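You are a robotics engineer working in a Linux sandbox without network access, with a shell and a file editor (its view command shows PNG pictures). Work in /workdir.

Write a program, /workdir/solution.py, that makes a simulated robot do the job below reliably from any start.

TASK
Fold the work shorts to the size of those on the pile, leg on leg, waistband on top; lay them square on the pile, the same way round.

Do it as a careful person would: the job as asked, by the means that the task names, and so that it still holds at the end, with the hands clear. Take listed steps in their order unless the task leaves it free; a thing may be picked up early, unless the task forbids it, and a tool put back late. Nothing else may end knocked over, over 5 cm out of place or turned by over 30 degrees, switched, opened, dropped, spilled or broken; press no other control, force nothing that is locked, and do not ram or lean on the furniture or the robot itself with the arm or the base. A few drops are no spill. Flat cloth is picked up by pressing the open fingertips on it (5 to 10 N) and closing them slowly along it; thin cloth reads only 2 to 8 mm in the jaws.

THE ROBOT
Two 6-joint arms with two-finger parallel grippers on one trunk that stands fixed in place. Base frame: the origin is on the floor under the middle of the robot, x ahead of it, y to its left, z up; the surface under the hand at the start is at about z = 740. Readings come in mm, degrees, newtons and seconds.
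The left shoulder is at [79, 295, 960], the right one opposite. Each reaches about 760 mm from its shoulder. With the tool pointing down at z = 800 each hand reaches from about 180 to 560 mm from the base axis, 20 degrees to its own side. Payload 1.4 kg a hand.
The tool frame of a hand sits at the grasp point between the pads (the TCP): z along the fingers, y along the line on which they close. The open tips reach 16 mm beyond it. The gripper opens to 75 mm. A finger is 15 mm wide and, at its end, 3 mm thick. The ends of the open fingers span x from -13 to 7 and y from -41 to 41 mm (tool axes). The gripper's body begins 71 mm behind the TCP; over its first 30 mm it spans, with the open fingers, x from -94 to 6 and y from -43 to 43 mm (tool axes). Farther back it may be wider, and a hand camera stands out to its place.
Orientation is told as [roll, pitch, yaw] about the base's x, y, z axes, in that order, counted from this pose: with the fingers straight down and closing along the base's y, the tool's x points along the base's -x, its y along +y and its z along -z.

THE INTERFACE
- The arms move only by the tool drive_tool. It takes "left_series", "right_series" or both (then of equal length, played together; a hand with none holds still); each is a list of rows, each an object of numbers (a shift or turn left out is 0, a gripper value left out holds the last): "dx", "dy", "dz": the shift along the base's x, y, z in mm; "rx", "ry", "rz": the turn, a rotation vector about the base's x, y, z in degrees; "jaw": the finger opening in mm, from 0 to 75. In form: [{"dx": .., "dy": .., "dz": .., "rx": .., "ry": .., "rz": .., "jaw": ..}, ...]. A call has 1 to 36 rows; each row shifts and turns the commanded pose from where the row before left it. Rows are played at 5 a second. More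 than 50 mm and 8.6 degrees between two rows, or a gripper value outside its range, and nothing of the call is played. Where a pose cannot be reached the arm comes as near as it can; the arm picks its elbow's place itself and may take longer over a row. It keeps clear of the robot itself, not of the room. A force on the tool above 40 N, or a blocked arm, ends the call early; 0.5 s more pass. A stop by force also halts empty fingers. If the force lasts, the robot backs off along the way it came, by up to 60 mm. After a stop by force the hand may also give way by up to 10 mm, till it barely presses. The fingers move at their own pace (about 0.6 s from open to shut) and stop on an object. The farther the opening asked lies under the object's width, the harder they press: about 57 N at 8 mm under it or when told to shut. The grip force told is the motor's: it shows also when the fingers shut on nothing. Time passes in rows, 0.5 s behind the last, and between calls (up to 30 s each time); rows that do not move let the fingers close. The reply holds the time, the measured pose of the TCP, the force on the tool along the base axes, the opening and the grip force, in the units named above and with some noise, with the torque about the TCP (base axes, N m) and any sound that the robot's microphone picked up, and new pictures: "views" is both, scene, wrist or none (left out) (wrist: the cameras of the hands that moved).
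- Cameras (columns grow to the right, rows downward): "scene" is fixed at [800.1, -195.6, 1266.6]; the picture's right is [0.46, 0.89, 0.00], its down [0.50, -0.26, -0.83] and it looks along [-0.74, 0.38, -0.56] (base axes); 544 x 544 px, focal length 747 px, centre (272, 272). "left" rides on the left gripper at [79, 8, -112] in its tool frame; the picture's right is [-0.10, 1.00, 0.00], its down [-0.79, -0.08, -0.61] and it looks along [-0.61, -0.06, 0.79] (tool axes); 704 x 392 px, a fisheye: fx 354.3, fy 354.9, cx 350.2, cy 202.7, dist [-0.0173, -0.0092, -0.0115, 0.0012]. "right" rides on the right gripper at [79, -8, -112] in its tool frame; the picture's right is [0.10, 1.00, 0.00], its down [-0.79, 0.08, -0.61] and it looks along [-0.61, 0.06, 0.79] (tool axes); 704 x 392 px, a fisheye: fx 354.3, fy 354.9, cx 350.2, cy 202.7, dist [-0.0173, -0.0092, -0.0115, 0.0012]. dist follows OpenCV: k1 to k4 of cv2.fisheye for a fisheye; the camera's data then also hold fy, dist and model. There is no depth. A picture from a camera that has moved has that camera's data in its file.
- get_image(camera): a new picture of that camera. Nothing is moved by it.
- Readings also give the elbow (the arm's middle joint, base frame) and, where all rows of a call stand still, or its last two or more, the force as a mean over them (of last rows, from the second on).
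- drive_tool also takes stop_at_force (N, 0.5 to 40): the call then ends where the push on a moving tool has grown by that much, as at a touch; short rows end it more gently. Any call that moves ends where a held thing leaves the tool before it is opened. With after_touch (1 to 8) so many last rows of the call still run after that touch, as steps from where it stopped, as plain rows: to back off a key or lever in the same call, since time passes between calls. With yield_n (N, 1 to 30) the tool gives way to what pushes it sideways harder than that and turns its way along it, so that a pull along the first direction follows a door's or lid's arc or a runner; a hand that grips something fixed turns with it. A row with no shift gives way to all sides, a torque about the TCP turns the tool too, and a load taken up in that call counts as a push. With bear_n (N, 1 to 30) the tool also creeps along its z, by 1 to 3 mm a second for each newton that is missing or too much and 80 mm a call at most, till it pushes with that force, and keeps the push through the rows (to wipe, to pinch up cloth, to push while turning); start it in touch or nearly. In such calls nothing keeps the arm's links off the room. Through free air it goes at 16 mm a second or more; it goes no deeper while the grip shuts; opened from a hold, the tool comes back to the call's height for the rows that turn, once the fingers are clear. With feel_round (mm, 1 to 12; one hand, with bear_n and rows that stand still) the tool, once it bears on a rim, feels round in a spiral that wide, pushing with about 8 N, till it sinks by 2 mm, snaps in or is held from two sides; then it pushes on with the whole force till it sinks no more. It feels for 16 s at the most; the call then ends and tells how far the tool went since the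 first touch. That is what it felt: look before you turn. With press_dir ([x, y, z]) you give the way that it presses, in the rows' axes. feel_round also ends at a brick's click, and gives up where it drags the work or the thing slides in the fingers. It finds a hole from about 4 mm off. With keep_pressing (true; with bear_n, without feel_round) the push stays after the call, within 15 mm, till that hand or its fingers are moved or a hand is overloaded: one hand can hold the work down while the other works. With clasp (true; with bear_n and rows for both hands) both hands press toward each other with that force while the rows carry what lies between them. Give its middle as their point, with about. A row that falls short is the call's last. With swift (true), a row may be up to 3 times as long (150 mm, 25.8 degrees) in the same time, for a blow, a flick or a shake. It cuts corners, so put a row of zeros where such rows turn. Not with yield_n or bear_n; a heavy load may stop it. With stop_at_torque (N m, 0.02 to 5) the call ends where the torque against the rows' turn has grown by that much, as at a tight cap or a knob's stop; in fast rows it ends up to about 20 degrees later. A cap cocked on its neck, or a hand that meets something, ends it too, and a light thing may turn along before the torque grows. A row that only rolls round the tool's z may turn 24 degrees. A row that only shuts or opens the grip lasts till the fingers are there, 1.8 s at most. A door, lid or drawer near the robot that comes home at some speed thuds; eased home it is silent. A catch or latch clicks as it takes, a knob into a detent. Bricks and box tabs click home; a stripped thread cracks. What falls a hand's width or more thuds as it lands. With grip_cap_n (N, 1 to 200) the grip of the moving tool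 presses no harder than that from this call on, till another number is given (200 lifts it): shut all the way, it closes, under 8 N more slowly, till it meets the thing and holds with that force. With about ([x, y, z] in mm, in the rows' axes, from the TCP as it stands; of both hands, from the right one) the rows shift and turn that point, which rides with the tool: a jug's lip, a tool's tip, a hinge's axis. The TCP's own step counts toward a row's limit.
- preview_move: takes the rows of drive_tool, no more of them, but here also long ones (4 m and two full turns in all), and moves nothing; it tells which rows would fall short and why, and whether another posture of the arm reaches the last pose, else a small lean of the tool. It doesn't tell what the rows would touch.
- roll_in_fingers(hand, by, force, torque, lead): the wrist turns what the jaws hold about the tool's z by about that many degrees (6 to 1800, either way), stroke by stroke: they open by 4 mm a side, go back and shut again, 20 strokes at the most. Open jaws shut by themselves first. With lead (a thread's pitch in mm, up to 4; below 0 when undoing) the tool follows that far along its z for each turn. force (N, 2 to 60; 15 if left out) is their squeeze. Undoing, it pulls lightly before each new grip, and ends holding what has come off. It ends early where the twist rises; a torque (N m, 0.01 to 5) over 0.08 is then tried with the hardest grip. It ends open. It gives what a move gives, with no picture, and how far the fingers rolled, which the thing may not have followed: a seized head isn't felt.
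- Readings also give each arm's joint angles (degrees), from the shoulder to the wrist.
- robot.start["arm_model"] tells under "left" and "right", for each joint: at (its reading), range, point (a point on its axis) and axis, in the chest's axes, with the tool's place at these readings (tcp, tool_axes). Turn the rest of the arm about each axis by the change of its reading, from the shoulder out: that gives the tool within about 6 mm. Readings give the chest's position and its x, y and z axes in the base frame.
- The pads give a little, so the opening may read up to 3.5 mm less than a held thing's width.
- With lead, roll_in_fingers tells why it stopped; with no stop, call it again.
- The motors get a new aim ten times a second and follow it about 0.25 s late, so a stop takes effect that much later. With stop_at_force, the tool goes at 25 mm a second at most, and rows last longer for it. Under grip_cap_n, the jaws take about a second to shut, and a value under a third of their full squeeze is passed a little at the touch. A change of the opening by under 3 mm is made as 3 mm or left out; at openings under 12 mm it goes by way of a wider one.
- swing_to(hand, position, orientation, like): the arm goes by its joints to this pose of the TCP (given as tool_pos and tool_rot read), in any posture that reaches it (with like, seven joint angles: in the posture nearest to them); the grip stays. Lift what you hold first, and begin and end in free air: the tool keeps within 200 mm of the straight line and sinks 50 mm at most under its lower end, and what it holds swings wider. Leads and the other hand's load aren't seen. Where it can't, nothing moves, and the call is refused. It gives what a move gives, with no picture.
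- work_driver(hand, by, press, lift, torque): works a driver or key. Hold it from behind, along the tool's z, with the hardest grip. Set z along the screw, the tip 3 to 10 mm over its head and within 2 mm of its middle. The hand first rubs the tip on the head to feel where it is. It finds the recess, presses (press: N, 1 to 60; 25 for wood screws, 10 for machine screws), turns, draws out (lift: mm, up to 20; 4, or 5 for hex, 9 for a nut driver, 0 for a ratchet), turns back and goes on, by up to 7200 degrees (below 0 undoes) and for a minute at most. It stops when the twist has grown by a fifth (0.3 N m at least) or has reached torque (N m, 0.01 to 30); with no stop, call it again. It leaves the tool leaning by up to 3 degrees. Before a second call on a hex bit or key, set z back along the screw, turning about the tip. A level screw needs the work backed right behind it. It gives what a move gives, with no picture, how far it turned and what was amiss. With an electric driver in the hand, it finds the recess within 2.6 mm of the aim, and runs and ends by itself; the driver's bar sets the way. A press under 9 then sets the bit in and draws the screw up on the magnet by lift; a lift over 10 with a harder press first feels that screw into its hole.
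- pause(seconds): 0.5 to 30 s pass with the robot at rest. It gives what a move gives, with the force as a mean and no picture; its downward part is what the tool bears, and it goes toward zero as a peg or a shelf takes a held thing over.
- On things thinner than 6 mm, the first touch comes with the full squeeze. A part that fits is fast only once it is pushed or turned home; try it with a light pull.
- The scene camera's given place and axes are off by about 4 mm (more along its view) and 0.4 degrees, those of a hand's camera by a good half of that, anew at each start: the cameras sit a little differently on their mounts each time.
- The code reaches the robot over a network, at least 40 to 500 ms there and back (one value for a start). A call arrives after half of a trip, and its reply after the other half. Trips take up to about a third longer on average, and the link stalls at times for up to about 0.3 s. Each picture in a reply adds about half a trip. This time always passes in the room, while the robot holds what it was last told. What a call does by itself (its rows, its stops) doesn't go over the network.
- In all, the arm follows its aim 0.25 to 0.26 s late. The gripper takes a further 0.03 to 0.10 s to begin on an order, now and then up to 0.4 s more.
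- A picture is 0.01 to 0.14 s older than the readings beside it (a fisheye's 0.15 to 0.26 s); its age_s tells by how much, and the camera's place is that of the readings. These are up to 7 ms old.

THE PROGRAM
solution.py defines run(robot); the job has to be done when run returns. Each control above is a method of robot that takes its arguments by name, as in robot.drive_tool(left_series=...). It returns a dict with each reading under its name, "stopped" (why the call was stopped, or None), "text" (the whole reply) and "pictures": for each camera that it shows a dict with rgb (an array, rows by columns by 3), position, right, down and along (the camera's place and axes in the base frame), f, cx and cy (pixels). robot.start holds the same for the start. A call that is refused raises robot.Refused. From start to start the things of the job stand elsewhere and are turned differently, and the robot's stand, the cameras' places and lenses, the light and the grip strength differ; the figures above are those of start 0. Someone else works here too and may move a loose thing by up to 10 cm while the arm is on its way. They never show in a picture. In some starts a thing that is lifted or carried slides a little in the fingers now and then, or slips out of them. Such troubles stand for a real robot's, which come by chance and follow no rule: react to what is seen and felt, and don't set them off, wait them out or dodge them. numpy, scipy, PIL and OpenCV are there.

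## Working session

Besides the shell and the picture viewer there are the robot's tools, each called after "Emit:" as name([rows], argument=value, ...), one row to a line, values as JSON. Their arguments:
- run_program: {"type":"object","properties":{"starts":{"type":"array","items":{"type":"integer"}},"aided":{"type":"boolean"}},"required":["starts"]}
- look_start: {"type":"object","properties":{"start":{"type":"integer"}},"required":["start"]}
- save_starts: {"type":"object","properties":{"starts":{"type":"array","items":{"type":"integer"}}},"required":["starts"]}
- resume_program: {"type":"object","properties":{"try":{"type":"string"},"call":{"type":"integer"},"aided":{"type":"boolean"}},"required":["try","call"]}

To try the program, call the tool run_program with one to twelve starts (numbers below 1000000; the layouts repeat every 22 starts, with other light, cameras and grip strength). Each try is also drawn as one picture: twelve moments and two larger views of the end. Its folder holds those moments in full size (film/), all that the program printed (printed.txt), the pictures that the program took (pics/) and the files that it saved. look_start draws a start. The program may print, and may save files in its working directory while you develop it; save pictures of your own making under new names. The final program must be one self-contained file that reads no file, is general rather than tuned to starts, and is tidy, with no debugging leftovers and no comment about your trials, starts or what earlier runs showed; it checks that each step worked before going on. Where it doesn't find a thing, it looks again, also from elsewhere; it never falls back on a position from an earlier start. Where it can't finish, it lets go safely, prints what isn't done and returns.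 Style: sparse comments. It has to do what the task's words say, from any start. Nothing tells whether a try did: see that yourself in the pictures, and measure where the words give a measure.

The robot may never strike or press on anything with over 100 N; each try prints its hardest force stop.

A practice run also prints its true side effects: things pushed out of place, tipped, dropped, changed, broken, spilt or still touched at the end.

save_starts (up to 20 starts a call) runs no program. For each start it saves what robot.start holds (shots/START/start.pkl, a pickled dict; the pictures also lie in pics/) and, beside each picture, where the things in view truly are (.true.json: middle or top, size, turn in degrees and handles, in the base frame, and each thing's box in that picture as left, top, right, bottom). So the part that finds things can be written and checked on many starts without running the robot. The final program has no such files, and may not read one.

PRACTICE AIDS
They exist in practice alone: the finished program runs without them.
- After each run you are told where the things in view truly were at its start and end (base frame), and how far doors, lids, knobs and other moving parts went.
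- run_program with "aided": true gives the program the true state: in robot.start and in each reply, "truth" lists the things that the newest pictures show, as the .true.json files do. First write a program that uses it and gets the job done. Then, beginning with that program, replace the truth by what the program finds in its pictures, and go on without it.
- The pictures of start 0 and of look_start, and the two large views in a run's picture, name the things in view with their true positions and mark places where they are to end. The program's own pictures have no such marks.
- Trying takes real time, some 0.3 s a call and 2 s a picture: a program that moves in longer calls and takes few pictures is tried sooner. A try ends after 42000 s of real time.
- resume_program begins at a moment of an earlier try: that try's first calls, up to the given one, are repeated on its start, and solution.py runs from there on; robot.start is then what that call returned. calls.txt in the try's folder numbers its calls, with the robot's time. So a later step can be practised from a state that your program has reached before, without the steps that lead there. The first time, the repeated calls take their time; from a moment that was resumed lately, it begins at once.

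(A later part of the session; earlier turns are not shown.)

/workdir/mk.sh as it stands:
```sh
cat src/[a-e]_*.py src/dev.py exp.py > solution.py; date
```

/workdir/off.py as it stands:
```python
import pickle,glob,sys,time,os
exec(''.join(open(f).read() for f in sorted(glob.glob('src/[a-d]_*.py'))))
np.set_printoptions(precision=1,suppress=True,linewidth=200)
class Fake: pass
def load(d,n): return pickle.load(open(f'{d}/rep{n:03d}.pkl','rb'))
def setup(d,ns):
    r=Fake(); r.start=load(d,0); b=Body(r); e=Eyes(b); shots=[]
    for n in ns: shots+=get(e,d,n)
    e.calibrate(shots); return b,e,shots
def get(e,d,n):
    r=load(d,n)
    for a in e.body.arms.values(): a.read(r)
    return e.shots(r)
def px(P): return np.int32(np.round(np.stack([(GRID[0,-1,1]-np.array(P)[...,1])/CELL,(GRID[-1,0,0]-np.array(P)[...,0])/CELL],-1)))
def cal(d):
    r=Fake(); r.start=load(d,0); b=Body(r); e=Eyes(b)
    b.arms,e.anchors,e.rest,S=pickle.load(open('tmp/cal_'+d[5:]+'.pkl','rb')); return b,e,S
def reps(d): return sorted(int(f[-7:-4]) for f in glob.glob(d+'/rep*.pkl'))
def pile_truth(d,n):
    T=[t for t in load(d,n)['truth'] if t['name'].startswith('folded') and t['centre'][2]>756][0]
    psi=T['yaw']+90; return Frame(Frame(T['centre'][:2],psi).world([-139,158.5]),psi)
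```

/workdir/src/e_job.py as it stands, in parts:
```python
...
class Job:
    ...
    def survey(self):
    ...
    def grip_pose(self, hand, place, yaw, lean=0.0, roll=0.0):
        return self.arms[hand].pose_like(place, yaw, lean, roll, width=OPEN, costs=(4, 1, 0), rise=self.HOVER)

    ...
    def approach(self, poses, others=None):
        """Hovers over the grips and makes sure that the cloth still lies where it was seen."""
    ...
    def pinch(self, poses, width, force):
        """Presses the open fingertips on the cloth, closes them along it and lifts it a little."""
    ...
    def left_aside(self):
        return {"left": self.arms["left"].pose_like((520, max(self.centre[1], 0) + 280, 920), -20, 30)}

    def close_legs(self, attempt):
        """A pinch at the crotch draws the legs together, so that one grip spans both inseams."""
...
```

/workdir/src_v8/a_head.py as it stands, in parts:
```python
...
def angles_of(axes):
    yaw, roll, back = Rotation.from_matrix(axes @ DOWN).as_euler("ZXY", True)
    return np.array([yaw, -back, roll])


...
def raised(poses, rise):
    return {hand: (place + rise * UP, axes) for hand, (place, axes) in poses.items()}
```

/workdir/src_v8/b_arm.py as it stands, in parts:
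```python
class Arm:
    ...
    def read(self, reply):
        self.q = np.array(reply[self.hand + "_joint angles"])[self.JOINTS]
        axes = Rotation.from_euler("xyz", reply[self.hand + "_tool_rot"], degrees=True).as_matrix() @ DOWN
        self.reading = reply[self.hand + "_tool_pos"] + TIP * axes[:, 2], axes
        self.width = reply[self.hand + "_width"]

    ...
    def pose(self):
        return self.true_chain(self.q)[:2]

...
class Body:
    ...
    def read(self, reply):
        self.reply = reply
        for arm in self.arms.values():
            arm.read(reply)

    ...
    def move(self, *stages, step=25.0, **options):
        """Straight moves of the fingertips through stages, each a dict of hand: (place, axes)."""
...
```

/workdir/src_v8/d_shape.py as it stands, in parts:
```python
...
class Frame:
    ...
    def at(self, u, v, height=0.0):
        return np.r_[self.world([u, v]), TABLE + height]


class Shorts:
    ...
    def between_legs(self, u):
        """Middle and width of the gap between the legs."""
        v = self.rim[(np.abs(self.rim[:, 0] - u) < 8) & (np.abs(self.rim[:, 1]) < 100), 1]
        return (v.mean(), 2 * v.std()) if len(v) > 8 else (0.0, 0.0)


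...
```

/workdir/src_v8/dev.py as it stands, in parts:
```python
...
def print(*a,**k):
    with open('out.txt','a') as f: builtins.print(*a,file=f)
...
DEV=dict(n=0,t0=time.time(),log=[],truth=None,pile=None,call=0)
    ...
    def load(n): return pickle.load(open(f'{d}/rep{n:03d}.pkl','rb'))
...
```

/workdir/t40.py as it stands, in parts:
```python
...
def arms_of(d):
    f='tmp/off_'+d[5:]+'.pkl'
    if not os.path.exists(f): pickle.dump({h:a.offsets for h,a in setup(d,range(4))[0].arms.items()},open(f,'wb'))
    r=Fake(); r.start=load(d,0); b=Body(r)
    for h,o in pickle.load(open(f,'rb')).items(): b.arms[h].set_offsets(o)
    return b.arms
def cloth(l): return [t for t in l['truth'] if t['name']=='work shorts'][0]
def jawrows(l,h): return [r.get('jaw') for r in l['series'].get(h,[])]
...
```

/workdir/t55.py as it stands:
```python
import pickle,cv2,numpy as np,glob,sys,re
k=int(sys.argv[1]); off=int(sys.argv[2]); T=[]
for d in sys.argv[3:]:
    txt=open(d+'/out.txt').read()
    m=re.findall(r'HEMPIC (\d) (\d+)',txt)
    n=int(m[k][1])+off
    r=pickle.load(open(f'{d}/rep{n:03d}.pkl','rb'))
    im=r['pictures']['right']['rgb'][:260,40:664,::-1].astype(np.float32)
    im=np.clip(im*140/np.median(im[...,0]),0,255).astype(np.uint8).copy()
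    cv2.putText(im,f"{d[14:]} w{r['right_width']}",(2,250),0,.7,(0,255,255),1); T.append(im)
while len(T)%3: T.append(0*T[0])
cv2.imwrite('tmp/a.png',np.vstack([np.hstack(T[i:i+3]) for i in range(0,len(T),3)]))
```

View /workdir/tmp/a.png

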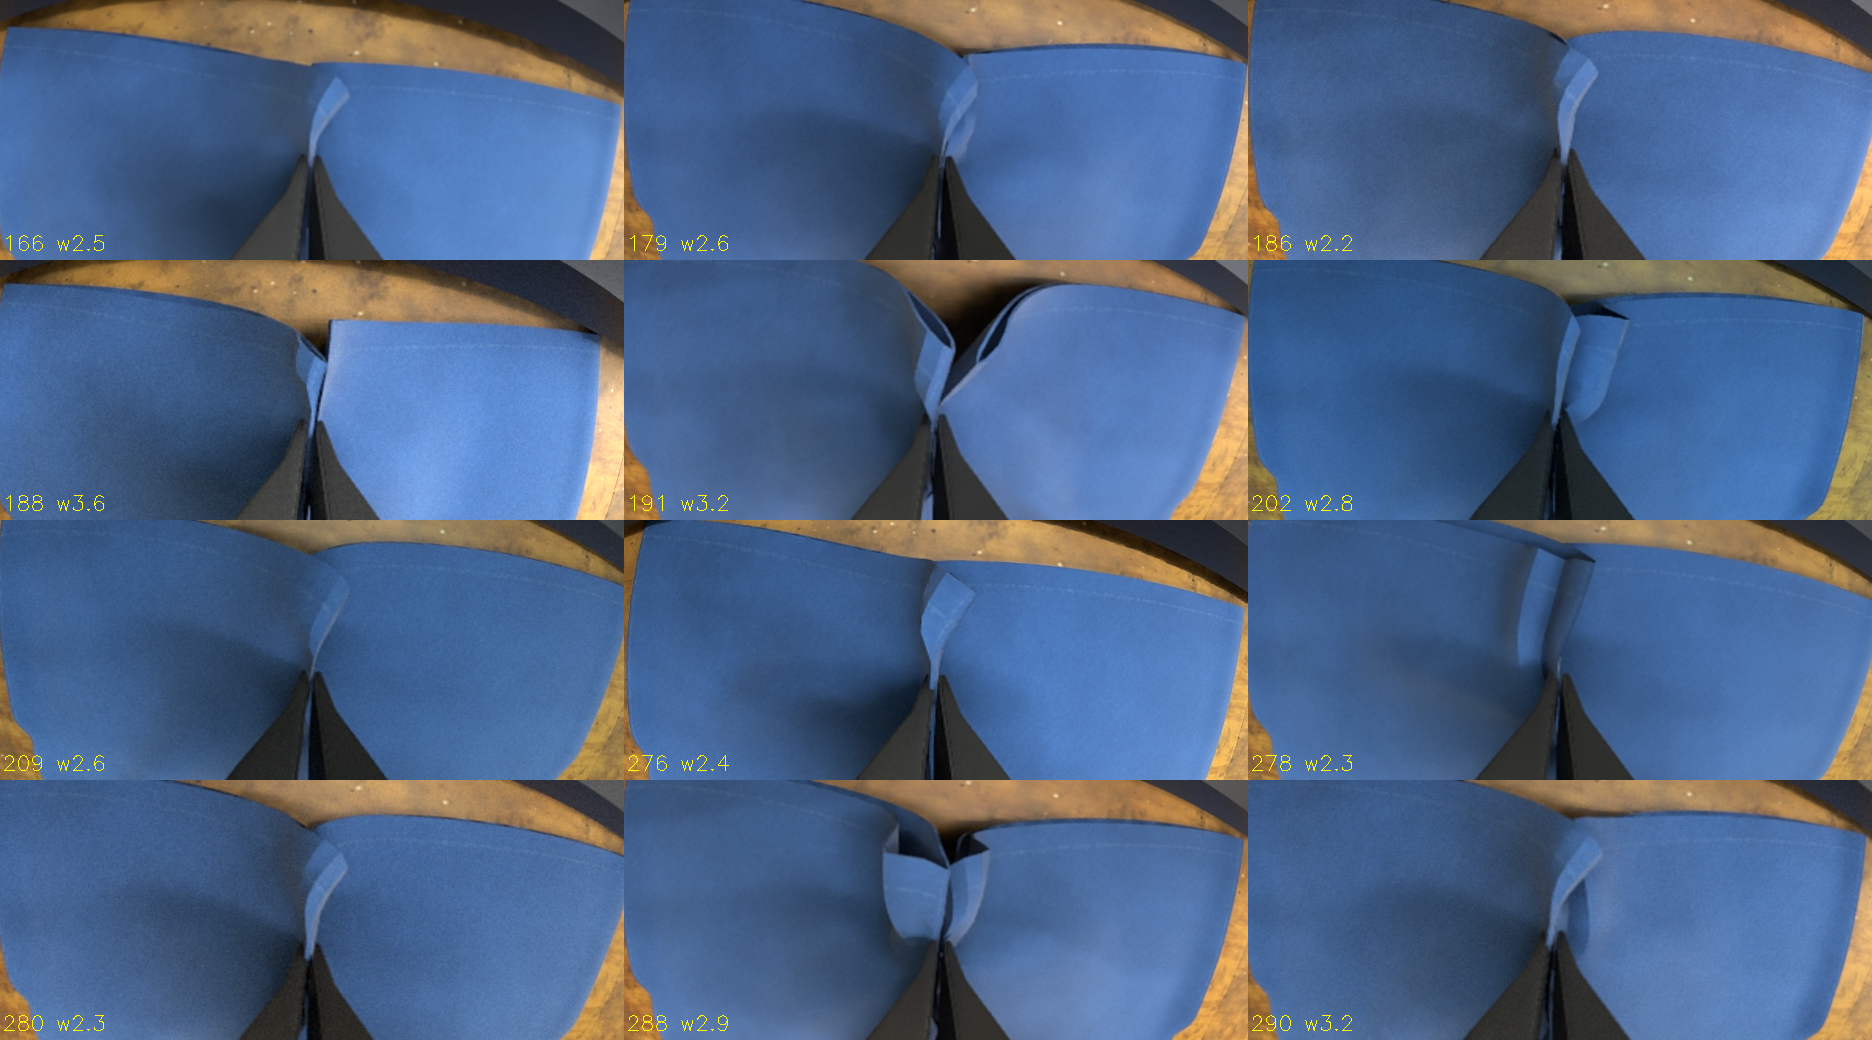

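```bash
cd /workdir; python3 t55.py 1 1 runs/036_*; cp tmp/a.png tmp/b.png; python3 t55.py 2 1 runs/036_*
```

```text
(no output)
```

View /workdir/tmp/b.png

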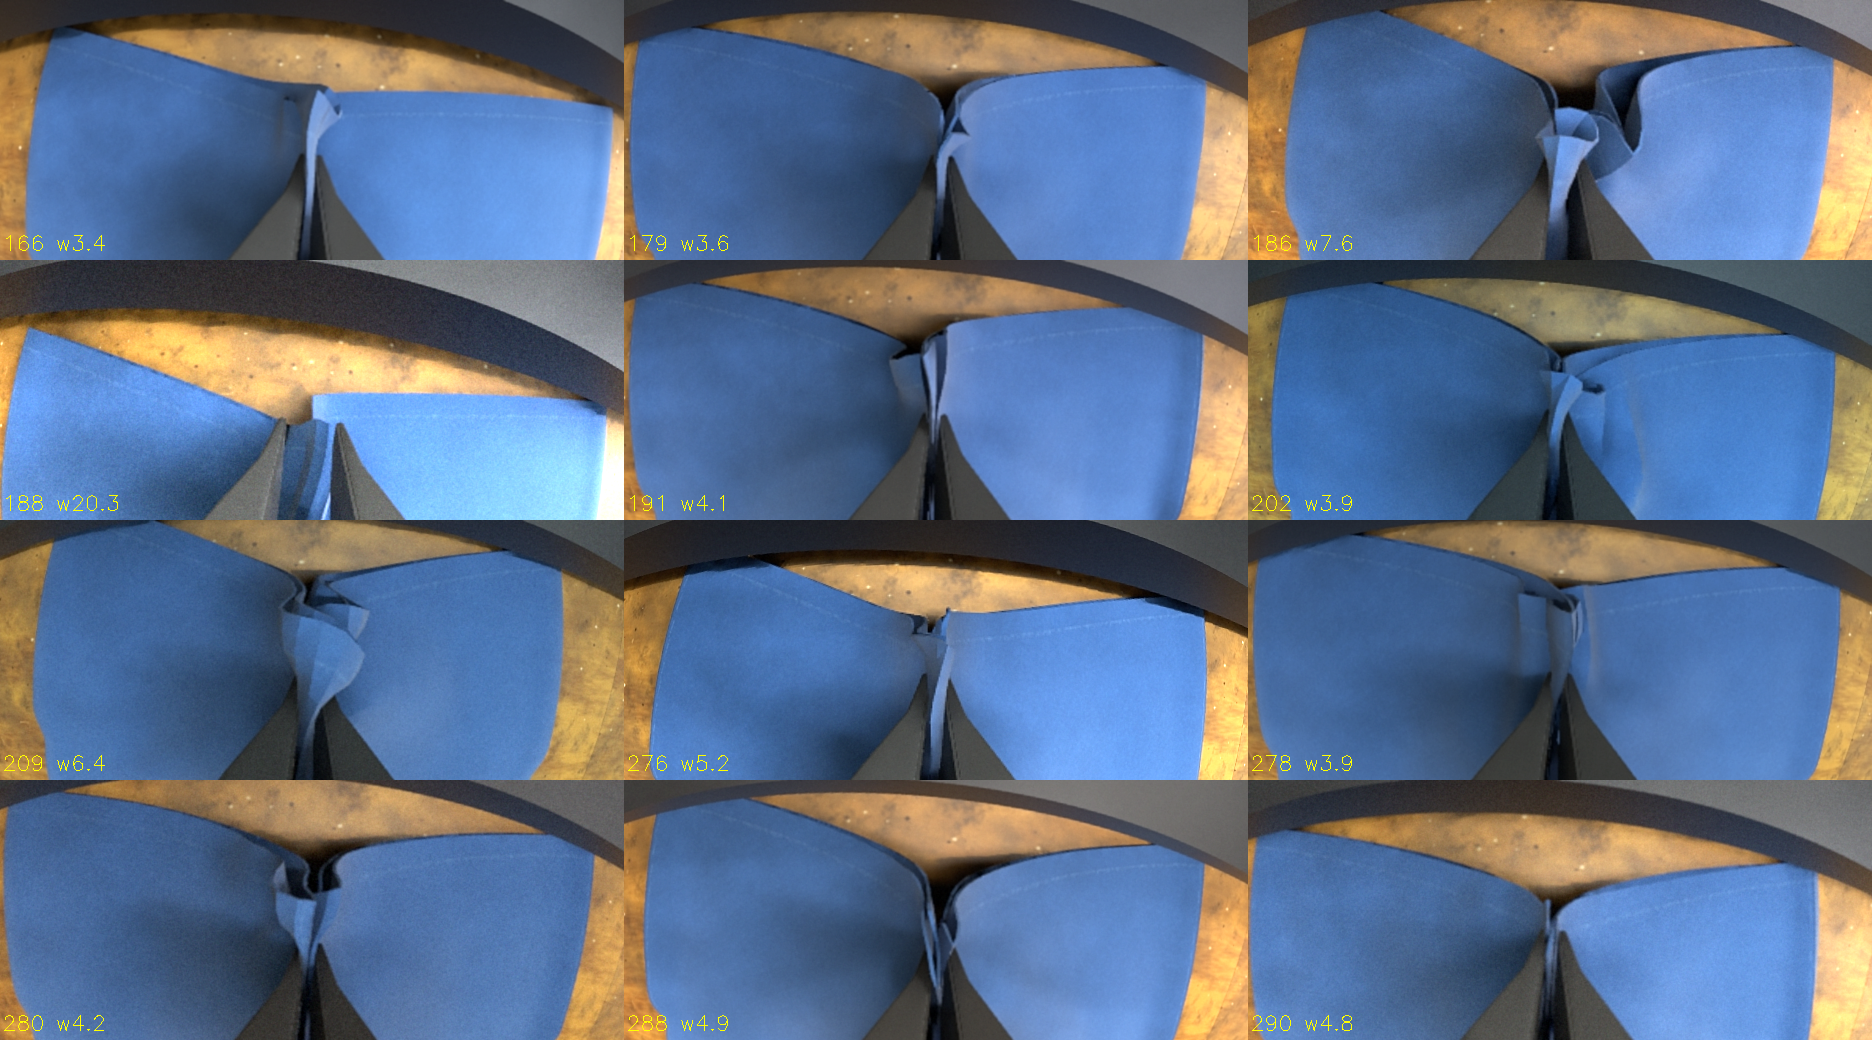

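```bash
cd /workdir; cat > t56.py <<'E'
exec(open('t40.py').read().split("if __name__")[0])
for d in sys.argv[1:]:
    L=pickle.load(open(d+'/log.pkl','rb')); A=arms_of(d); a=A['right']
    ks=[i for i,l in enumerate(L) if jawrows(l,'right')[:1]==[0.8*72]]
    if not ks: continue
    k=ks[0]
    a.read(L[k-1]); p0,R0=a.pose(); q0=a.q; a.read(L[k]); p1,R1=a.pose()
    C=[np.array(cloth(L[i])['own_corners']) for i in (k-3,k-1,k,k+1)]
    print(d[5:],'z',p0[2].round(1),p1[2].round(1),'ang',angles_of(R0),angles_of(R1)[1:],'dp',(p1-p0)[:2],'L',np.array([c[0,1] for c in C])-p0[1],'R',np.array([c[1,1] for c in C])-p0[1],'w',L[k]['right_width'],L[k+1]['right_width'],'F',L[k-1]['right_contact_force'][2])
E
python3 t56.py runs/036_* runs/035_* runs/029_start202 runs/030_start260 runs/028_start191
```

```text
036_start166 z 741.5 740.2 ang [  0.4 -21.1   1. ] [-21.9  -0.4] dp [-3.3 -5.7] L [299.9 299.9 270.9 270.9] R [-294.1 -294.1 -261.1 -261.1] w 2.5 2.5 F 9.6
036_start179 z 741.9 742.1 ang [ 0.  -9.  -0.4] [-9.2  0.2] dp [-0.3  2. ] L [293. 293. 253. 244.] R [-298. -298. -255. -246.] w 8.6 2.6 F 11.0
036_start186 z 743.9 743.6 ang [-0.4 -8.6 -0.1] [-8.7  0.9] dp [0.1 3.1] L [289.9 289.9 255.9 255.9] R [-299.1 -299.1 -257.1 -251.1] w 2.4 2.2 F 12.4
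036_start188 z 741.1 740.3 ang [  0.6 -21.3   0.8] [-22.4   0.2] dp [-2.3 -3.6] L [292.5 292.5 252.5 251.5] R [-281.5 -281.5 -255.5 -254.5] w 3.8 3.8 F 10.4
036_start191 z 743.6 743.0 ang [-0.  -6.   1.2] [-6.4  1. ] dp [-1.6 -1.5] L [291.9 291.9 261.9 258.9] R [-293.1 -293.1 -251.1 -249.1] w 3.2 3.2 F 11.7
036_start202 z 743.0 742.8 ang [-0.3 -9.1  0.2] [-9.1  0.3] dp [-0.4  0. ] L [293.9 290.9 249.9 236.9] R [-297.1 -294.1 -258.1 -250.1] w 8.9 2.8 F 11.1
036_start209 z 742.0 742.0 ang [-0.3 -6.  -0.2] [-6.  -0.3] dp [-0.1 -0.5] L [293.4 293.4 257.4 257.4] R [-296.6 -296.6 -252.6 -247.6] w 2.6 2.6 F 9.4
036_start276 z 739.5 741.5 ang [  0.  -18.4  -0.7] [-19.6  -0.9] dp [-3.7 -1.7] L [301.6 300.6 267.6 267.6] R [-292.4 -292.4 -251.4 -243.4] w 3.2 2.4 F 10.2
036_start278 z 742.5 741.7 ang [-0.5 -8.8  1.4] [-9.5  0.7] dp [-2.2 -4.1] L [299.5 299.5 270.5 270.5] R [-300.5 -300.5 -255.5 -255.5] w 4.6 2.3 F 10.8
036_start280 z 744.1 744.3 ang [ 0.6 -6.1  1.2] [-6.5  1.3] dp [-1.7 -0.1] L [294.3 294.3 260.3 262.3] R [-293.7 -292.7 -252.7 -254.7] w 2.3 2.3 F 11.6
036_start288 z 742.9 742.4 ang [-0.2 -5.9  1.2] [-6.   0.6] dp [-1.2 -2.6] L [286.6 286.6 238.6 237.6] R [-298.4 -298.4 -248.4 -244.4] w 3.2 2.9 F 10.7
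036_start290 z 742.9 743.1 ang [ 0.2 -9.   0.3] [-9.1  0.3] dp [-0.  -0.4] L [292. 291. 238. 237.] R [-297. -297. -256. -250.] w 3.2 3.2 F 11.0
035_start276 z 739.8 739.7 ang [  0.3 -21.5  -0.5] [-22.4  -1.3] dp [-3.1 -4.6] L [290.1 289.1 255.1 255.1] R [-287.9 -287.9 -260.9 -256.9] w 4.4 4.4 F 10.1
035_start278 z 741.6 741.9 ang [-0.3 -9.2 -0.1] [-9.4  0.4] dp [-0.   1.3] L [276.3 276.3 221.3 222.3] R [-283.7 -283.7 -248.7 -242.7] w 4.8 4.8 F 10.5
035_start280 z 745.2 744.6 ang [-0.5 -6.2 -0.3] [-6.3  0.4] dp [0.1 3. ] L [282.2 282.2 243.2 244.2] R [-285.8 -284.8 -244.8 -237.8] w 3.7 3.6 F 11.4
035_start281 z 747.3 746.6 ang [-0.6 -0.5 -0.1] [-0.2  0.9] dp [1.2 3.5] L [281.3 281.3 244.3 240.3] R [-289.7 -289.7 -243.7 -241.7] w 4.0 4.0 F 13.9
035_start283 z 743.7 744.0 ang [-0.3 -5.8 -0. ] [-6.1  0.1] dp [-0.5 -0. ] L [284.7 283.7 254.7 254.7] R [-286.3 -286.3 -254.3 -254.3] w 27.4 27.4 F 10.2
035_start284 z 741.9 741.9 ang [ 0.1 -9.1 -0.1] [-9.  -0.2] dp [ 0.2 -0.8] L [282.4 280.4 240.4 241.4] R [-287.6 -285.6 -246.6 -243.6] w 3.7 3.7 F 10.1
035_start286 z 745.5 745.7 ang [-0.8 -5.7  0.1] [-5.9  0.7] dp [-0.3  2.3] L [288.2 288.2 251.2 249.2] R [-300.8 -300.8 -256.8 -254.8] w 3.5 3.5 F 12.3
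035_start288 z 742.3 742.1 ang [-0.5 -5.9 -0.4] [-6.  -0.4] dp [-0.7 -0.3] L [275.6 275.6 235.6 229.6] R [-286.4 -286.4 -250.4 -241.4] w 9.9 4.1 F 10.7
035_start289 z 743.4 744.1 ang [-0.  -9.4  0.3] [-9.4  0.3] dp [ 0.5 -0.4] L [280.5 278.5 240.5 239.5] R [-285.5 -284.5 -244.5 -236.5] w 3.6 3.6 F 11.3
035_start290 z 743.0 743.1 ang [-0.1 -9.   0.3] [-9.1  0.9] dp [0.1 2.3] L [285.2 285.2 245.2 244.2] R [-289.8 -289.8 -248.8 -243.8] w 5.1 5.1 F 11.5
035_start292 z 741.3 740.8 ang [-0.5 -8.7 -0.1] [-8.9 -0.4] dp [-1.6 -1.3] L [287.8 287.8 245.8 246.8] R [-286.2 -286.2 -246.2 -243.2] w 3.8 3.5 F 10.9
035_start295 z 743.1 742.5 ang [-0.6 -6.   0.3] [-6.1  1. ] dp [0.4 3.2] L [283.5 283.5 246.5 242.5] R [-293.5 -293.5 -246.5 -246.5] w 4.1 4.1 F 11.5
029_start202 z 743.1 743.1 ang [ 0.1 -8.7  0.1] [-8.8  0.1] dp [-0.2  0.2] L [278. 277. 217. 216.] R [-280. -279. -237. -232.] w 3.7 3.7 F 10.3
030_start260 z 745.1 744.9 ang [-3.  -8.6  0.1] [-9.1  0.4] dp [-0.8  0.9] L [283.6 282.6 245.6 237.6] R [-276.4 -276.4 -229.4 -219.4] w 3.7 3.7 F 12.9
```

```bash
cd /workdir; ls runs | cut -c1-3 | uniq -c | tr '\n' ' '; d=$(ls -d runs/021_* | head -1); grep -n -A22 "def pinch" $d/solution.py | head -40; grep -n -A45 "def close_legs" $d/solution.py; grep -n "HEM_GRIP.*=" $d/solution.py
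```

```text
      1 003       1 004       2 005       4 006       4 007       2 008       6 009       4 010       6 011       6 012       6 013       1 014       1 015       1 016       1 017       1 018      12 019      12 020      12 021      12 022       1 023       1 024       1 025       1 026       1 027      12 028      12 029      12 030       1 031       1 032       1 033       1 034      12 035      12 036 921:    def pinch(self, poses, width, force):
922-        """Presses the open fingertips on the cloth, closes them along it and lifts it a little."""
923-        body = self.body
924-        body.move(raised(poses, 18), step=15, jaw=width)
925-        body.settle(poses)
926-        body.move(poses, step=6, push=-2 * UP)
927-        body.press(poses, force)
928-        body.jaws(poses, np.r_[np.linspace(width, 0, 5)[1:], 0])
929-        for hand in poses:
930-            self.arms[hand].touched(TABLE)
931-        grips = {hand: (self.arms[hand].pose()[0], axes) for hand, (_, axes) in poses.items()}
932-        body.move(raised(grips, 30), step=10, push=1.5 * UP)
933-        return grips
934-
935-    def make_sure(self, grips, hands, least):
936-        """Spreads the cloth out again unless these hands have all of its layers."""
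937-        if all(self.arms[hand].holds(least) for hand in hands):
938-            return
939-        for hand, pose in grips.items():
940-            self.body.move({hand: pose}, step=8, push=-2 * UP)
941-            if self.arms[hand].holds():
942-                self.body.press([hand], 7)
943-            self.body.jaws([hand], [20, 40, 60])
985:    def close_legs(self, attempt):
986-        """A pinch at the crotch draws the legs together, so that one grip spans both inseams."""
987-        frame = self.lie.frame
988-        if self.lie.between_legs(self.HEM_GRIP)[1] < 32:
989-            return False
990-        poses = {"right": self.grip_pose("right", frame.at(self.shorts.crotch + 12, 0, 2), frame.yaw)}
991-        self.approach(poses, self.left_aside())
992-        self.drop_ridge(self.pinch(poses, OPEN, 8 + 2 * attempt))
993-        self.find_open()
994-        return True
995-
996-    def grip_centre_seam(self, attempt):
997-        frame, force = self.lie.frame, 8 + 2 * attempt
998-        middle = self.lie.between_legs(self.HEM_GRIP)[0]
999-        hem = {"right": self.grip_pose("right", frame.at(self.HEM_GRIP, middle, 2), frame.yaw)}
1000-        waist = {"left": self.grip_pose("left", frame.at(self.shorts.length - self.WAIST_GRIP, self.OFF, 2), frame.yaw, 30)}
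1001-        self.approach(hem, self.left_aside())
1002-        grips = self.pinch(hem, 72, force)
1003-        self.make_sure(grips, hem, 2.6)
1004-
1005-        # The right wrist leans away to let the left arm pass.
1006-        place, (yaw, lean, _) = grips["right"][0] + 22 * UP, angles_of(hem["right"][1])
1007-        passing = [self.arms["left"].joints_for(*raised(waist, rise)["left"]) for rise in (0, self.HOVER)]
1008-        for roll in range(0, 41, 8):
1009-            aside = self.arms["right"].pose_like(place, yaw, lean, roll)
1010-            if min(self.body.gap({"left": q, "right": self.arms["right"].joints_for(*aside)}, 40) for q in passing) > 60:
1011-                break
1012-        self.body.move({"right": aside})
1013-        self.body.swing(raised(waist, self.HOVER), views="wrist", rest=1)
1014-        self.pictures()
1015-        grips = {**self.pinch(waist, OPEN, force), **grips}
1016-        self.make_sure(grips, waist, 4 if attempt < 2 else 1)
1017-        return grips, roll
1018-
1019-    def fold_lengthwise(self, attempt):
1020-        """Hangs the shorts by their centre seam and lays them down sideways, one leg on the other."""
1021-        for prepare in (self.bring_near, self.close_legs):
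1022-            if prepare(attempt):
1023-                prepare(attempt)
1024-        grips, aside = self.grip_centre_seam(attempt)
1025-        span = np.linalg.norm(grips["left"][0] - grips["right"][0]) - 3
1026-        leans = {hand: angles_of(axes)[1] for hand, (_, axes) in grips.items()}
1027-        hem = self.shorts.half_width(0) - 70
1028-        waist = self.shorts.half_width(self.shorts.length) - 32
1029-
1030-        def held(x, y, yaw, hem_rise, waist_rise, rolls=(0, 0)):
786:    HEM_GRIP, WAIST_GRIP, HOVER = 62.0, 33.0, 45.0
```

```bash
cd /workdir; python3 t40.py runs/020_* runs/021_* runs/022_* runs/023_* runs/024_* runs/025_* runs/028_* 2>&1 | cut -c1-150; grep -n -B8 -A14 "w27.4" runs/035_start283/out.txt | cut -c1-170 | head -60
```

```text
020_start110 before [ -2.4 565. ] roll 0.9 after [ -2.9 488. ] 4.3 -> hem [-11.4  15. ] | waist 5.0 [-13.7  -2.3]
020_start111 before [ -7.7 571. ] roll 1.2 after [ -6.7 492. ] 3.6 -> hem [-11.4  15. ] | waist 10.0 [-4.1  0.5]
020_start113 before [ -3.7 571. ] roll 1.0 after [ -2.8 490. ] 3.6 -> hem [-2.2  8.3] | waist 4.0 [-11.5   6.5]
020_start115 before [ -2.4 569. ] roll 0.5 after [ -2.8 488. ] 3.6 -> hem [12.4  1.7] | waist 6.0 [-16.6  -4.4]
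020_start116 before [ -1.6 570. ] roll 0.3 after [ -2.2 488. ] 4.5 -> hem [-10.5  14.7] | waist 1.0 [-7.1  3.8]
020_start117 before [ -0.9 569. ] roll 0.4 after [  0.2 489. ] 4.9 -> hem [-2.7 12.8] | waist 3.0 [-6.5 11. ]
020_start119 before [ -7.1 583. ] roll 0.8 after [ -2. 493.] 3.2 -> hem [-5.6 10.7] | waist 10.0 [-0.5 -4.1]
020_start124 before [ -0.1 572. ] roll 1.1 after [ -0.3 490. ] 4.8 -> hem [-7.4  6. ] | waist 6.0 [-14.2  -6.4]
020_start127 before [-11.9 569. ] roll 1.2 after [-11.9 489. ] 3.4 -> hem [-4.2  5.9] | waist -0.0 [-8.5  0. ]
020_start129 before [ -2.2 566. ] roll 0.9 after [ -2. 487.] 4.0 -> hem [-6.9 10.1] | waist 7.0 [-19.3  -0.2]
020_start130 before [-11.1 573. ] roll 1.0 after [ -8.2 488. ] 4.4 -> hem [-6.2 12. ] | waist 5.0 [-6.5  2.5]
021_start132 before [ -6.6 572. ] roll 0.8 after [ -5.7 489. ] 3.7 -> hem [-18.8  21. ] | waist 3.0 [-11.9   2.4]
021_start133 before [ -3.4 582. ] roll 0.7 after [ -1.8 494. ] 4.3 -> hem [10.9  3.4] | waist 5.0 [-38.   63.5]
021_start135 before [ -3.4 572. ] roll 0.5 after [ -2.5 491. ] 3.7 -> hem [-4.9 12.5] | waist 6.0 [-12.1  -0.8]
021_start137 before [ -3.6 563. ] roll 0.7 after [ -5.4 492. ] 3.6 -> hem [4.2 2.7] | waist 2.0 [-1.3  8. ]
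021_start141 before [ -9.8 582. ] roll 1.5 after [ -6.3 495. ] 3.6 -> hem [-12.   16.3] | waist 14.0 [-12.8 -11.2]
021_start142 before [-10.4 563. ] roll 1.3 after [-10.7 469. ] 7.0 -> hem [-19.4  30.8] | waist 6.0 [-12.9   2.7]
021_start144 before [ -1.7 530. ] roll -0.7 after [ -2. 497.] 3.6 -> hem [-11.7   8.7] | waist 3.0 [-7.8  1.9]
021_start146 before [ -6.9 572. ] roll 1.0 after [ -4.5 491. ] 6.0 -> hem [-9.5  8.9] | waist 5.0 [-2.  -2.5]
021_start147 before [ -6.6 565. ] roll 1.1 after [ -4.4 486. ] 3.6 -> hem [-7.7 13.6] | waist 9.0 [-12.9  -5.8]
021_start148 before [ -5.3 568. ] roll 0.6 after [ -4.4 487. ] 3.7 -> hem [1.9 7.8] | waist 1.0 [-16.   11.4]
021_start149 before [ -5.4 584. ] roll 1.1 after [ -6.4 494. ] 3.5 -> hem [-3.8  6.8] | waist 2.0 [-10.6   3. ]
021_start150 before [ -5.9 554. ] roll 0.9 after [ -8. 477.] 3.8 -> hem [-20.3  31.2] | waist 17.0 [-20.2 -13.8]
022_start155 before [  5.7 557. ] roll -0.1 after [ 11.7 494. ] 8.8 -> hem [ 45.9 175.1] | waist -1.0 [30.9 27.9]
022_start156 before [  6.8 562. ] roll 0.3 after [  4. 485.] 6.2 -> hem [-4.8  7.2] | waist 4.0 [-21.2  -8. ]
022_start157 before [  5.1 565. ] roll 0.1 after [  5.3 471. ] 3.5 -> hem [14.5 -9.8] | waist 10.0 [-14.3  -1. ]
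022_start158 before [  5.9 566. ] roll -0.1 after [  3.9 471. ] 3.5 -> hem [ 2.2 -8.3] | waist 2.0 [-13.9  -0.1]
022_start161 before [  7.5 569. ] roll -0.1 after [  5.8 482. ] 5.2 -> hem [-10.9  13.7] | waist 4.0 [-19.5   2. ]
022_start163 before [  8. 577.] roll 0.2 after [ 14. 488.] 3.2 -> hem [ -3.9 -10.3] | waist 8.0 [-5.5 -3.3]
022_start164 before [  3.9 568. ] roll -0.1 after [  6.9 491. ] 3.2 -> hem [ 46.3 -21.8] | waist 3.0 [-10.2  -1.5]
022_start165 before [-10.4 551. ] roll 0.3 after [ -8.2 481. ] 6.2 -> hem [-4.7 24.2] | waist 9.0 [  5.2 -11.6]
022_start166 before [  6.4 561. ] roll -0.2 after [  6.8 503. ] 3.1 -> hem [ 65.5 198.7] | waist 6.0 [43.   6.2]
022_start173 before [  4.6 550. ] roll 0.2 after [  3.4 470. ] 3.8 -> hem [ 6.3 -8.8] | waist -3.0 [-5.6 19.2]
022_start174 before [  6.4 566. ] roll -0.1 after [  5.8 473. ] 3.6 -> hem [ 2.9 -6.4] | waist 4.0 [-10.5  -2.4]
022_start175 before [  6.7 565. ] roll 0.2 after [  5.2 475. ] 6.9 -> hem [-8.2  1. ] | waist 4.0 [-21.1   3.7]
Traceback (most recent call last):
  File "/workdir/t40.py", line 12, in <module>
    L=pickle.load(open(d+'/log.pkl','rb')); A=arms_of(d)
                                              ~~~~~~~^^^
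  File "/workdir/t40.py", line 4, in arms_of
    if not os.path.exists(f): pickle.dump({h:a.offsets for h,a in setup(d,range(4))[0].arms.items()},open(f,'wb'))
                                                                  ~~~~~^^^^^^^^^^^^
  File "<string>", line 8, in setup
  File "<string>", line 11, in get
  File "<string>", line 5, in load
FileNotFoundError: [Errno 2] No such file or directory: 'runs/023_start1/rep001.pkl'
80-   T [[188, 270, 746], [187, -301, 744], [653, -216, 745], [658, 172, 751]] neck [669 -20 742] top 770.0 open 0.95
81-#21 t 62.5 real 219 rows 4 gap 218 
82-    r [250.8 -14.3 744.5] err[-1.9 -0.   2.5][ 0.1 -0.  -0.1] F[-0.1, -1.2, 4.3] w72.1 g0.1
83-   T [[188, 269, 746], [187, -301, 744], [653, -216, 745], [658, 172, 751]] neck [669 -20 742] top 770.0 open 0.95
84-#22 t 63.8 real 235 rows 3 gap 218 
85-    r [251.3 -14.7 743.7] err[-1.4 -0.4  1.7][-0.1 -0.2 -0. ] F[-0.8, -2.5, 10.2] w72.1 g0.1
86-   T [[188, 269, 746], [187, -301, 744], [653, -216, 745], [658, 172, 751]] neck [669 -20 742] top 770.0 open 0.95
87-#23 t 66.3 real 269 rows 5 gap 219 stopped in row 3 (right hand): the held thing left the tool; the commanded pose is now the measured one
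88:    r [250.8 -14.7 744. ] err[-1.8 -0.5  2. ][ 0.1  0.1 -0.2] F[-0.1, 0.4, 2.9] w27.4 g1.6
89-   T [[166, 240, 748], [161, -269, 744], [652, -217, 745], [656, 174, 751]] neck [669 -20 742] top 772.0 open 0.94
90-#24 t 67.6 real 293 rows 3 gap 218 
91:    r [252.6 -15.1 743.6] err[ 1.8 -0.4 -0.4][-0.1 -0.4 -0.1] F[-1.4, -1.4, 7.4] w27.4 g1.9
92-   T [[166, 240, 748], [161, -269, 744], [652, -217, 745], [656, 174, 751]] neck [669 -20 742] top 772.0 open 0.94
93-#25 t 69.1 real 319 rows 2 gap 218 
94-    r [252.9 -14.8 743.6] err[ 2.1 -0.1 -0.5][ 0.  -0.4 -0.1] F[0.1, 0.4, 8.0] w7.0 g41.9
95-   T [[165, 231, 753], [160, -266, 744], [651, -218, 745], [654, 175, 751]] neck [669 -20 742] top 772.0 open 0.93
96-#26 t 70.9 real 349 rows 3 gap 210 
97-    r [254.6 -15.4 773.4] err[ 1.7 -0.7 -0.2][-0.  -0.3 -0.2] F[0.3, -0.2, -1.7] w3.2 g50.6
98-   T [[165, 227, 755], [156, -256, 742], [649, -218, 745], [654, 175, 751]] neck [669 -20 742] top 802.0 open 0.92
99-GRIP {'right': ([253.0, -15.0, 744.0], [-0.0, -6.0, 0.0], 3.2)}
100-#27 t 73.0 real 375 rows 5 gap 282 
101-    r [250.1 -22.1 761.6] err[-2.8 -7.4 -4. ][-2.5  1.1 -0.9] F[3.0, 2.2, -2.8] w3.2 g50.1
102-   T [[165, 219, 756], [156, -258, 742], [649, -218, 745], [650, 174, 752]] neck [669 -20 742] top 794.0 open 0.91
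103-#28 t 75.7 real 408 rows 10 gap 81 
104-    l [629.1 -29.3 783.8] err[-6.6 -6.5 -3.2][ 0.2  0.9 -1.7] F[-8.6, 6.4, 0.7] w74.6 g0.1
105-   T [[165, 219, 756], [156, -259, 742], [649, -218, 745], [650, 174, 752]] neck [669 -20 742] top 795.0 open 0.91
```

```bash
cd /workdir; cp exp_main.py exp.py; cat >> exp.py <<'E'

Job.HEM_W,Job.HEM_F=75,10
VAR={n:dict(MORE=20,ROLL=2,HEM_OFF=4.0) for i,n in enumerate([276,288,202,191,186,166,179,278,290,155,164,188])}
def hem_test(s):
    s.survey()
    if s.close_legs(0): s.close_legs(0)
    frame=s.lie.frame; middle=s.lie.between_legs(s.HEM_GRIP)[0]
    hem={"right": s.grip_pose("right", frame.at(s.HEM_GRIP, middle+s.HEM_OFF, 2), frame.yaw,0,s.ROLL)}
    s.approach(hem,s.left_aside())
    hem=s.pinch(hem,s.HEM_W,s.HEM_F)
    s.body.move(raised(hem,31),views='wrist',rest=1); print('HEMPIC',0,DEV['call'],frame.origin,frame.yaw)
    s.body.move(raised(hem,70),views='wrist',rest=1,step=15)
Job.run=hem_test
E
cp exp.py exp_hem.py; sh mk.sh
```

```text
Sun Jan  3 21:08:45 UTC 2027
```

Emit:
run_program(starts=[276,288,202,191,186,166,179,278,290,155,164,188], aided=true)

```text
start 276: the program ran to its end; ended at 77 s after 26 calls; force stops 0; side effects: work shorts is still touched; picture: runs/037_start276/film.png
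truly, at the start (base frame, mm): work shorts middle [428.0, 80.0, 743.0], its own corners (two of the hem, then the upper outer ends) [[190.0, 397.0, 747.0], [190.0, -237.0, 746.0], [670.0, -118.0, 747.0], [669.0, 275.0, 751.0]], the middle of its top edge [670.0, 80.0, 742.0], 100% lying open; folded work shorts middle [361.0, -455.0, 764.0], turned -94.0 degrees; folded work shorts middle [367.0, -449.0, 748.0], turned -96.0 degrees
truly, at the end (base frame, mm): work shorts middle [411.0, 82.0, 751.0], its own corners (two of the hem, then the upper outer ends) [[153.0, 320.0, 744.0], [141.0, -131.0, 743.0], [632.0, -118.0, 746.0], [645.0, 272.0, 750.0]], the middle of its top edge [660.0, 78.0, 742.0], 89% lying open

start 288: the program ran to its end; ended at 68 s after 25 calls; force stops 0; side effects: work shorts is still touched; picture: runs/037_start288/film.png
truly, at the start (base frame, mm): work shorts middle [428.0, -20.0, 743.0], its own corners (two of the hem, then the upper outer ends) [[190.0, 297.0, 747.0], [190.0, -337.0, 746.0], [670.0, -218.0, 747.0], [669.0, 175.0, 751.0]], the middle of its top edge [670.0, -20.0, 742.0], 100% lying open; folded work shorts middle [338.0, -514.0, 764.0], turned -86.0 degrees; folded work shorts middle [343.0, -507.0, 748.0], turned -88.0 degrees
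truly, at the end (base frame, mm): work shorts middle [411.0, -17.0, 756.0], its own corners (two of the hem, then the upper outer ends) [[143.0, 184.0, 744.0], [140.0, -211.0, 743.0], [632.0, -215.0, 745.0], [636.0, 174.0, 750.0]], the middle of its top edge [666.0, -19.0, 742.0], 84% lying open

start 202: the program ran to its end; ended at 73 s after 26 calls; force stops 0; side effects: work shorts is still touched; picture: runs/037_start202/film.png
truly, at the start (base frame, mm): work shorts middle [428.0, -20.0, 743.0], its own corners (two of the hem, then the upper outer ends) [[190.0, 297.0, 747.0], [190.0, -337.0, 746.0], [670.0, -218.0, 747.0], [669.0, 175.0, 751.0]], the middle of its top edge [670.0, -20.0, 742.0], 100% lying open; folded work shorts middle [412.0, -527.0, 764.0], turned -80.0 degrees; folded work shorts middle [416.0, -520.0, 748.0], turned -82.0 degrees
truly, at the end (base frame, mm): work shorts middle [410.0, -21.0, 753.0], its own corners (two of the hem, then the upper outer ends) [[143.0, 192.0, 750.0], [144.0, -225.0, 743.0], [636.0, -218.0, 745.0], [634.0, 171.0, 751.0]], the middle of its top edge [662.0, -21.0, 742.0], 86% lying open

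start 191: the program ran to its end; ended at 76 s after 25 calls; force stops 0; side effects: work shorts is still touched; picture: runs/037_start191/film.png
truly, at the start (base frame, mm): work shorts middle [428.0, -20.0, 743.0], its own corners (two of the hem, then the upper outer ends) [[190.0, 297.0, 747.0], [190.0, -337.0, 746.0], [670.0, -218.0, 747.0], [669.0, 175.0, 751.0]], the middle of its top edge [670.0, -20.0, 742.0], 100% lying open; folded work shorts middle [315.0, -536.0, 764.0], turned -96.0 degrees; folded work shorts middle [321.0, -530.0, 748.0], turned -99.0 degrees
truly, at the end (base frame, mm): work shorts middle [412.0, -20.0, 753.0], its own corners (two of the hem, then the upper outer ends) [[145.0, 199.0, 744.0], [146.0, -237.0, 743.0], [638.0, -217.0, 745.0], [637.0, 173.0, 750.0]], the middle of its top edge [665.0, -20.0, 742.0], 88% lying open

start 186: the program ran to its end; ended at 77 s after 26 calls; force stops 0; side effects: work shorts is still touched; picture: runs/037_start186/film.png
truly, at the start (base frame, mm): work shorts middle [428.0, -20.0, 743.0], its own corners (two of the hem, then the upper outer ends) [[190.0, 297.0, 747.0], [190.0, -337.0, 746.0], [670.0, -218.0, 747.0], [669.0, 175.0, 751.0]], the middle of its top edge [670.0, -20.0, 742.0], 100% lying open
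truly, at the end (base frame, mm): work shorts middle [411.0, -18.0, 754.0], its own corners (two of the hem, then the upper outer ends) [[143.0, 198.0, 744.0], [142.0, -220.0, 744.0], [634.0, -216.0, 745.0], [636.0, 173.0, 750.0]], the middle of its top edge [665.0, -20.0, 742.0], 86% lying open

start 166: the program ran to its end; ended at 71 s after 26 calls; force stops 0; side effects: work shorts is still touched; picture: runs/037_start166/film.png
truly, at the start (base frame, mm): work shorts middle [428.0, 80.0, 743.0], its own corners (two of the hem, then the upper outer ends) [[190.0, 397.0, 747.0], [190.0, -237.0, 746.0], [670.0, -118.0, 747.0], [669.0, 275.0, 751.0]], the middle of its top edge [670.0, 80.0, 742.0], 100% lying open; folded work shorts middle [361.0, -455.0, 764.0], turned -94.0 degrees; folded work shorts middle [367.0, -449.0, 748.0], turned -96.0 degrees
truly, at the end (base frame, mm): work shorts middle [413.0, 71.0, 752.0], its own corners (two of the hem, then the upper outer ends) [[139.0, 281.0, 744.0], [157.0, -145.0, 755.0], [646.0, -117.0, 747.0], [633.0, 273.0, 751.0]], the middle of its top edge [664.0, 80.0, 742.0], 87% lying open

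start 179: the program ran to its end; ended at 80 s after 26 calls; force stops 0; side effects: work shorts is still touched; picture: runs/037_start179/film.png
truly, at the start (base frame, mm): work shorts middle [428.0, -20.0, 743.0], its own corners (two of the hem, then the upper outer ends) [[190.0, 297.0, 747.0], [190.0, -337.0, 746.0], [670.0, -218.0, 747.0], [669.0, 175.0, 751.0]], the middle of its top edge [670.0, -20.0, 742.0], 100% lying open
truly, at the end (base frame, mm): work shorts middle [412.0, -19.0, 754.0], its own corners (two of the hem, then the upper outer ends) [[145.0, 195.0, 743.0], [143.0, -223.0, 742.0], [635.0, -216.0, 745.0], [638.0, 173.0, 750.0]], the middle of its top edge [666.0, -20.0, 742.0], 86% lying open

start 278: the program ran to its end; ended at 86 s after 26 calls; force stops 0; side effects: work shorts is still touched; picture: runs/037_start278/film.png
truly, at the start (base frame, mm): work shorts middle [428.0, -20.0, 743.0], its own corners (two of the hem, then the upper outer ends) [[190.0, 297.0, 747.0], [190.0, -337.0, 746.0], [670.0, -218.0, 747.0], [669.0, 175.0, 751.0]], the middle of its top edge [670.0, -20.0, 742.0], 100% lying open; folded work shorts middle [426.0, -531.0, 764.0], turned -88.0 degrees; folded work shorts middle [431.0, -525.0, 748.0], turned -91.0 degrees
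truly, at the end (base frame, mm): work shorts middle [415.0, -22.0, 753.0], its own corners (two of the hem, then the upper outer ends) [[149.0, 193.0, 755.0], [155.0, -236.0, 755.0], [645.0, -217.0, 747.0], [640.0, 173.0, 752.0]], the middle of its top edge [666.0, -20.0, 742.0], 87% lying open

start 290: the program ran to its end; ended at 71 s after 26 calls; force stops 0; side effects: work shorts is still touched; picture: runs/037_start290/film.png
truly, at the start (base frame, mm): work shorts middle [428.0, -20.0, 743.0], its own corners (two of the hem, then the upper outer ends) [[190.0, 297.0, 747.0], [190.0, -337.0, 746.0], [670.0, -218.0, 747.0], [669.0, 175.0, 751.0]], the middle of its top edge [670.0, -20.0, 742.0], 100% lying open; folded work shorts middle [412.0, -527.0, 764.0], turned -80.0 degrees; folded work shorts middle [416.0, -520.0, 748.0], turned -82.0 degrees
truly, at the end (base frame, mm): work shorts middle [414.0, -21.0, 753.0], its own corners (two of the hem, then the upper outer ends) [[150.0, 180.0, 756.0], [148.0, -230.0, 742.0], [640.0, -217.0, 745.0], [639.0, 173.0, 752.0]], the middle of its top edge [666.0, -20.0, 742.0], 86% lying open

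start 155: the program ran to its end; ended at 65 s after 26 calls; force stops 0; side effects: work shorts is still touched; picture: runs/037_start155/film.png
truly, at the start (base frame, mm): work shorts middle [478.0, -70.0, 743.0], its own corners (two of the hem, then the upper outer ends) [[240.0, 247.0, 747.0], [240.0, -387.0, 746.0], [720.0, -268.0, 747.0], [719.0, 125.0, 751.0]], the middle of its top edge [720.0, -70.0, 742.0], 100% lying open; folded work shorts middle [464.0, -594.0, 764.0], turned -81.0 degrees; folded work shorts middle [469.0, -587.0, 748.0], turned -84.0 degrees
truly, at the end (base frame, mm): work shorts middle [460.0, -67.0, 754.0], its own corners (two of the hem, then the upper outer ends) [[193.0, 148.0, 743.0], [192.0, -269.0, 743.0], [684.0, -266.0, 745.0], [686.0, 123.0, 750.0]], the middle of its top edge [714.0, -70.0, 742.0], 86% lying open

start 164: the program ran to its end; ended at 77 s after 25 calls; force stops 0; side effects: work shorts is still touched; picture: runs/037_start164/film.png
truly, at the start (base frame, mm): work shorts middle [428.0, -20.0, 743.0], its own corners (two of the hem, then the upper outer ends) [[190.0, 297.0, 747.0], [190.0, -337.0, 746.0], [670.0, -218.0, 747.0], [669.0, 175.0, 751.0]], the middle of its top edge [670.0, -20.0, 742.0], 100% lying open
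truly, at the end (base frame, mm): work shorts middle [417.0, -19.0, 752.0], its own corners (two of the hem, then the upper outer ends) [[155.0, 204.0, 755.0], [156.0, -231.0, 754.0], [645.0, -215.0, 749.0], [646.0, 172.0, 753.0]], the middle of its top edge [669.0, -19.0, 742.0], 87% lying open

start 188: the program ran to its end; ended at 88 s after 26 calls; force stops 0; side effects: work shorts is still touched; picture: runs/037_start188/film.png
truly, at the start (base frame, mm): work shorts middle [428.0, 80.0, 743.0], its own corners (two of the hem, then the upper outer ends) [[190.0, 397.0, 747.0], [190.0, -237.0, 746.0], [670.0, -118.0, 747.0], [669.0, 275.0, 751.0]], the middle of its top edge [670.0, 80.0, 742.0], 100% lying open; folded work shorts middle [361.0, -455.0, 764.0], turned -94.0 degrees; folded work shorts middle [367.0, -449.0, 748.0], turned -96.0 degrees
truly, at the end (base frame, mm): work shorts middle [413.0, 78.0, 751.0], its own corners (two of the hem, then the upper outer ends) [[148.0, 299.0, 754.0], [149.0, -138.0, 744.0], [641.0, -118.0, 745.0], [640.0, 273.0, 750.0]], the middle of its top edge [665.0, 79.0, 742.0], 89% lying open
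```

```bash
cd /workdir; python3 t55.py 0 1 runs/037_*; python3 t56.py runs/037_*
```

```text
(no output)
```

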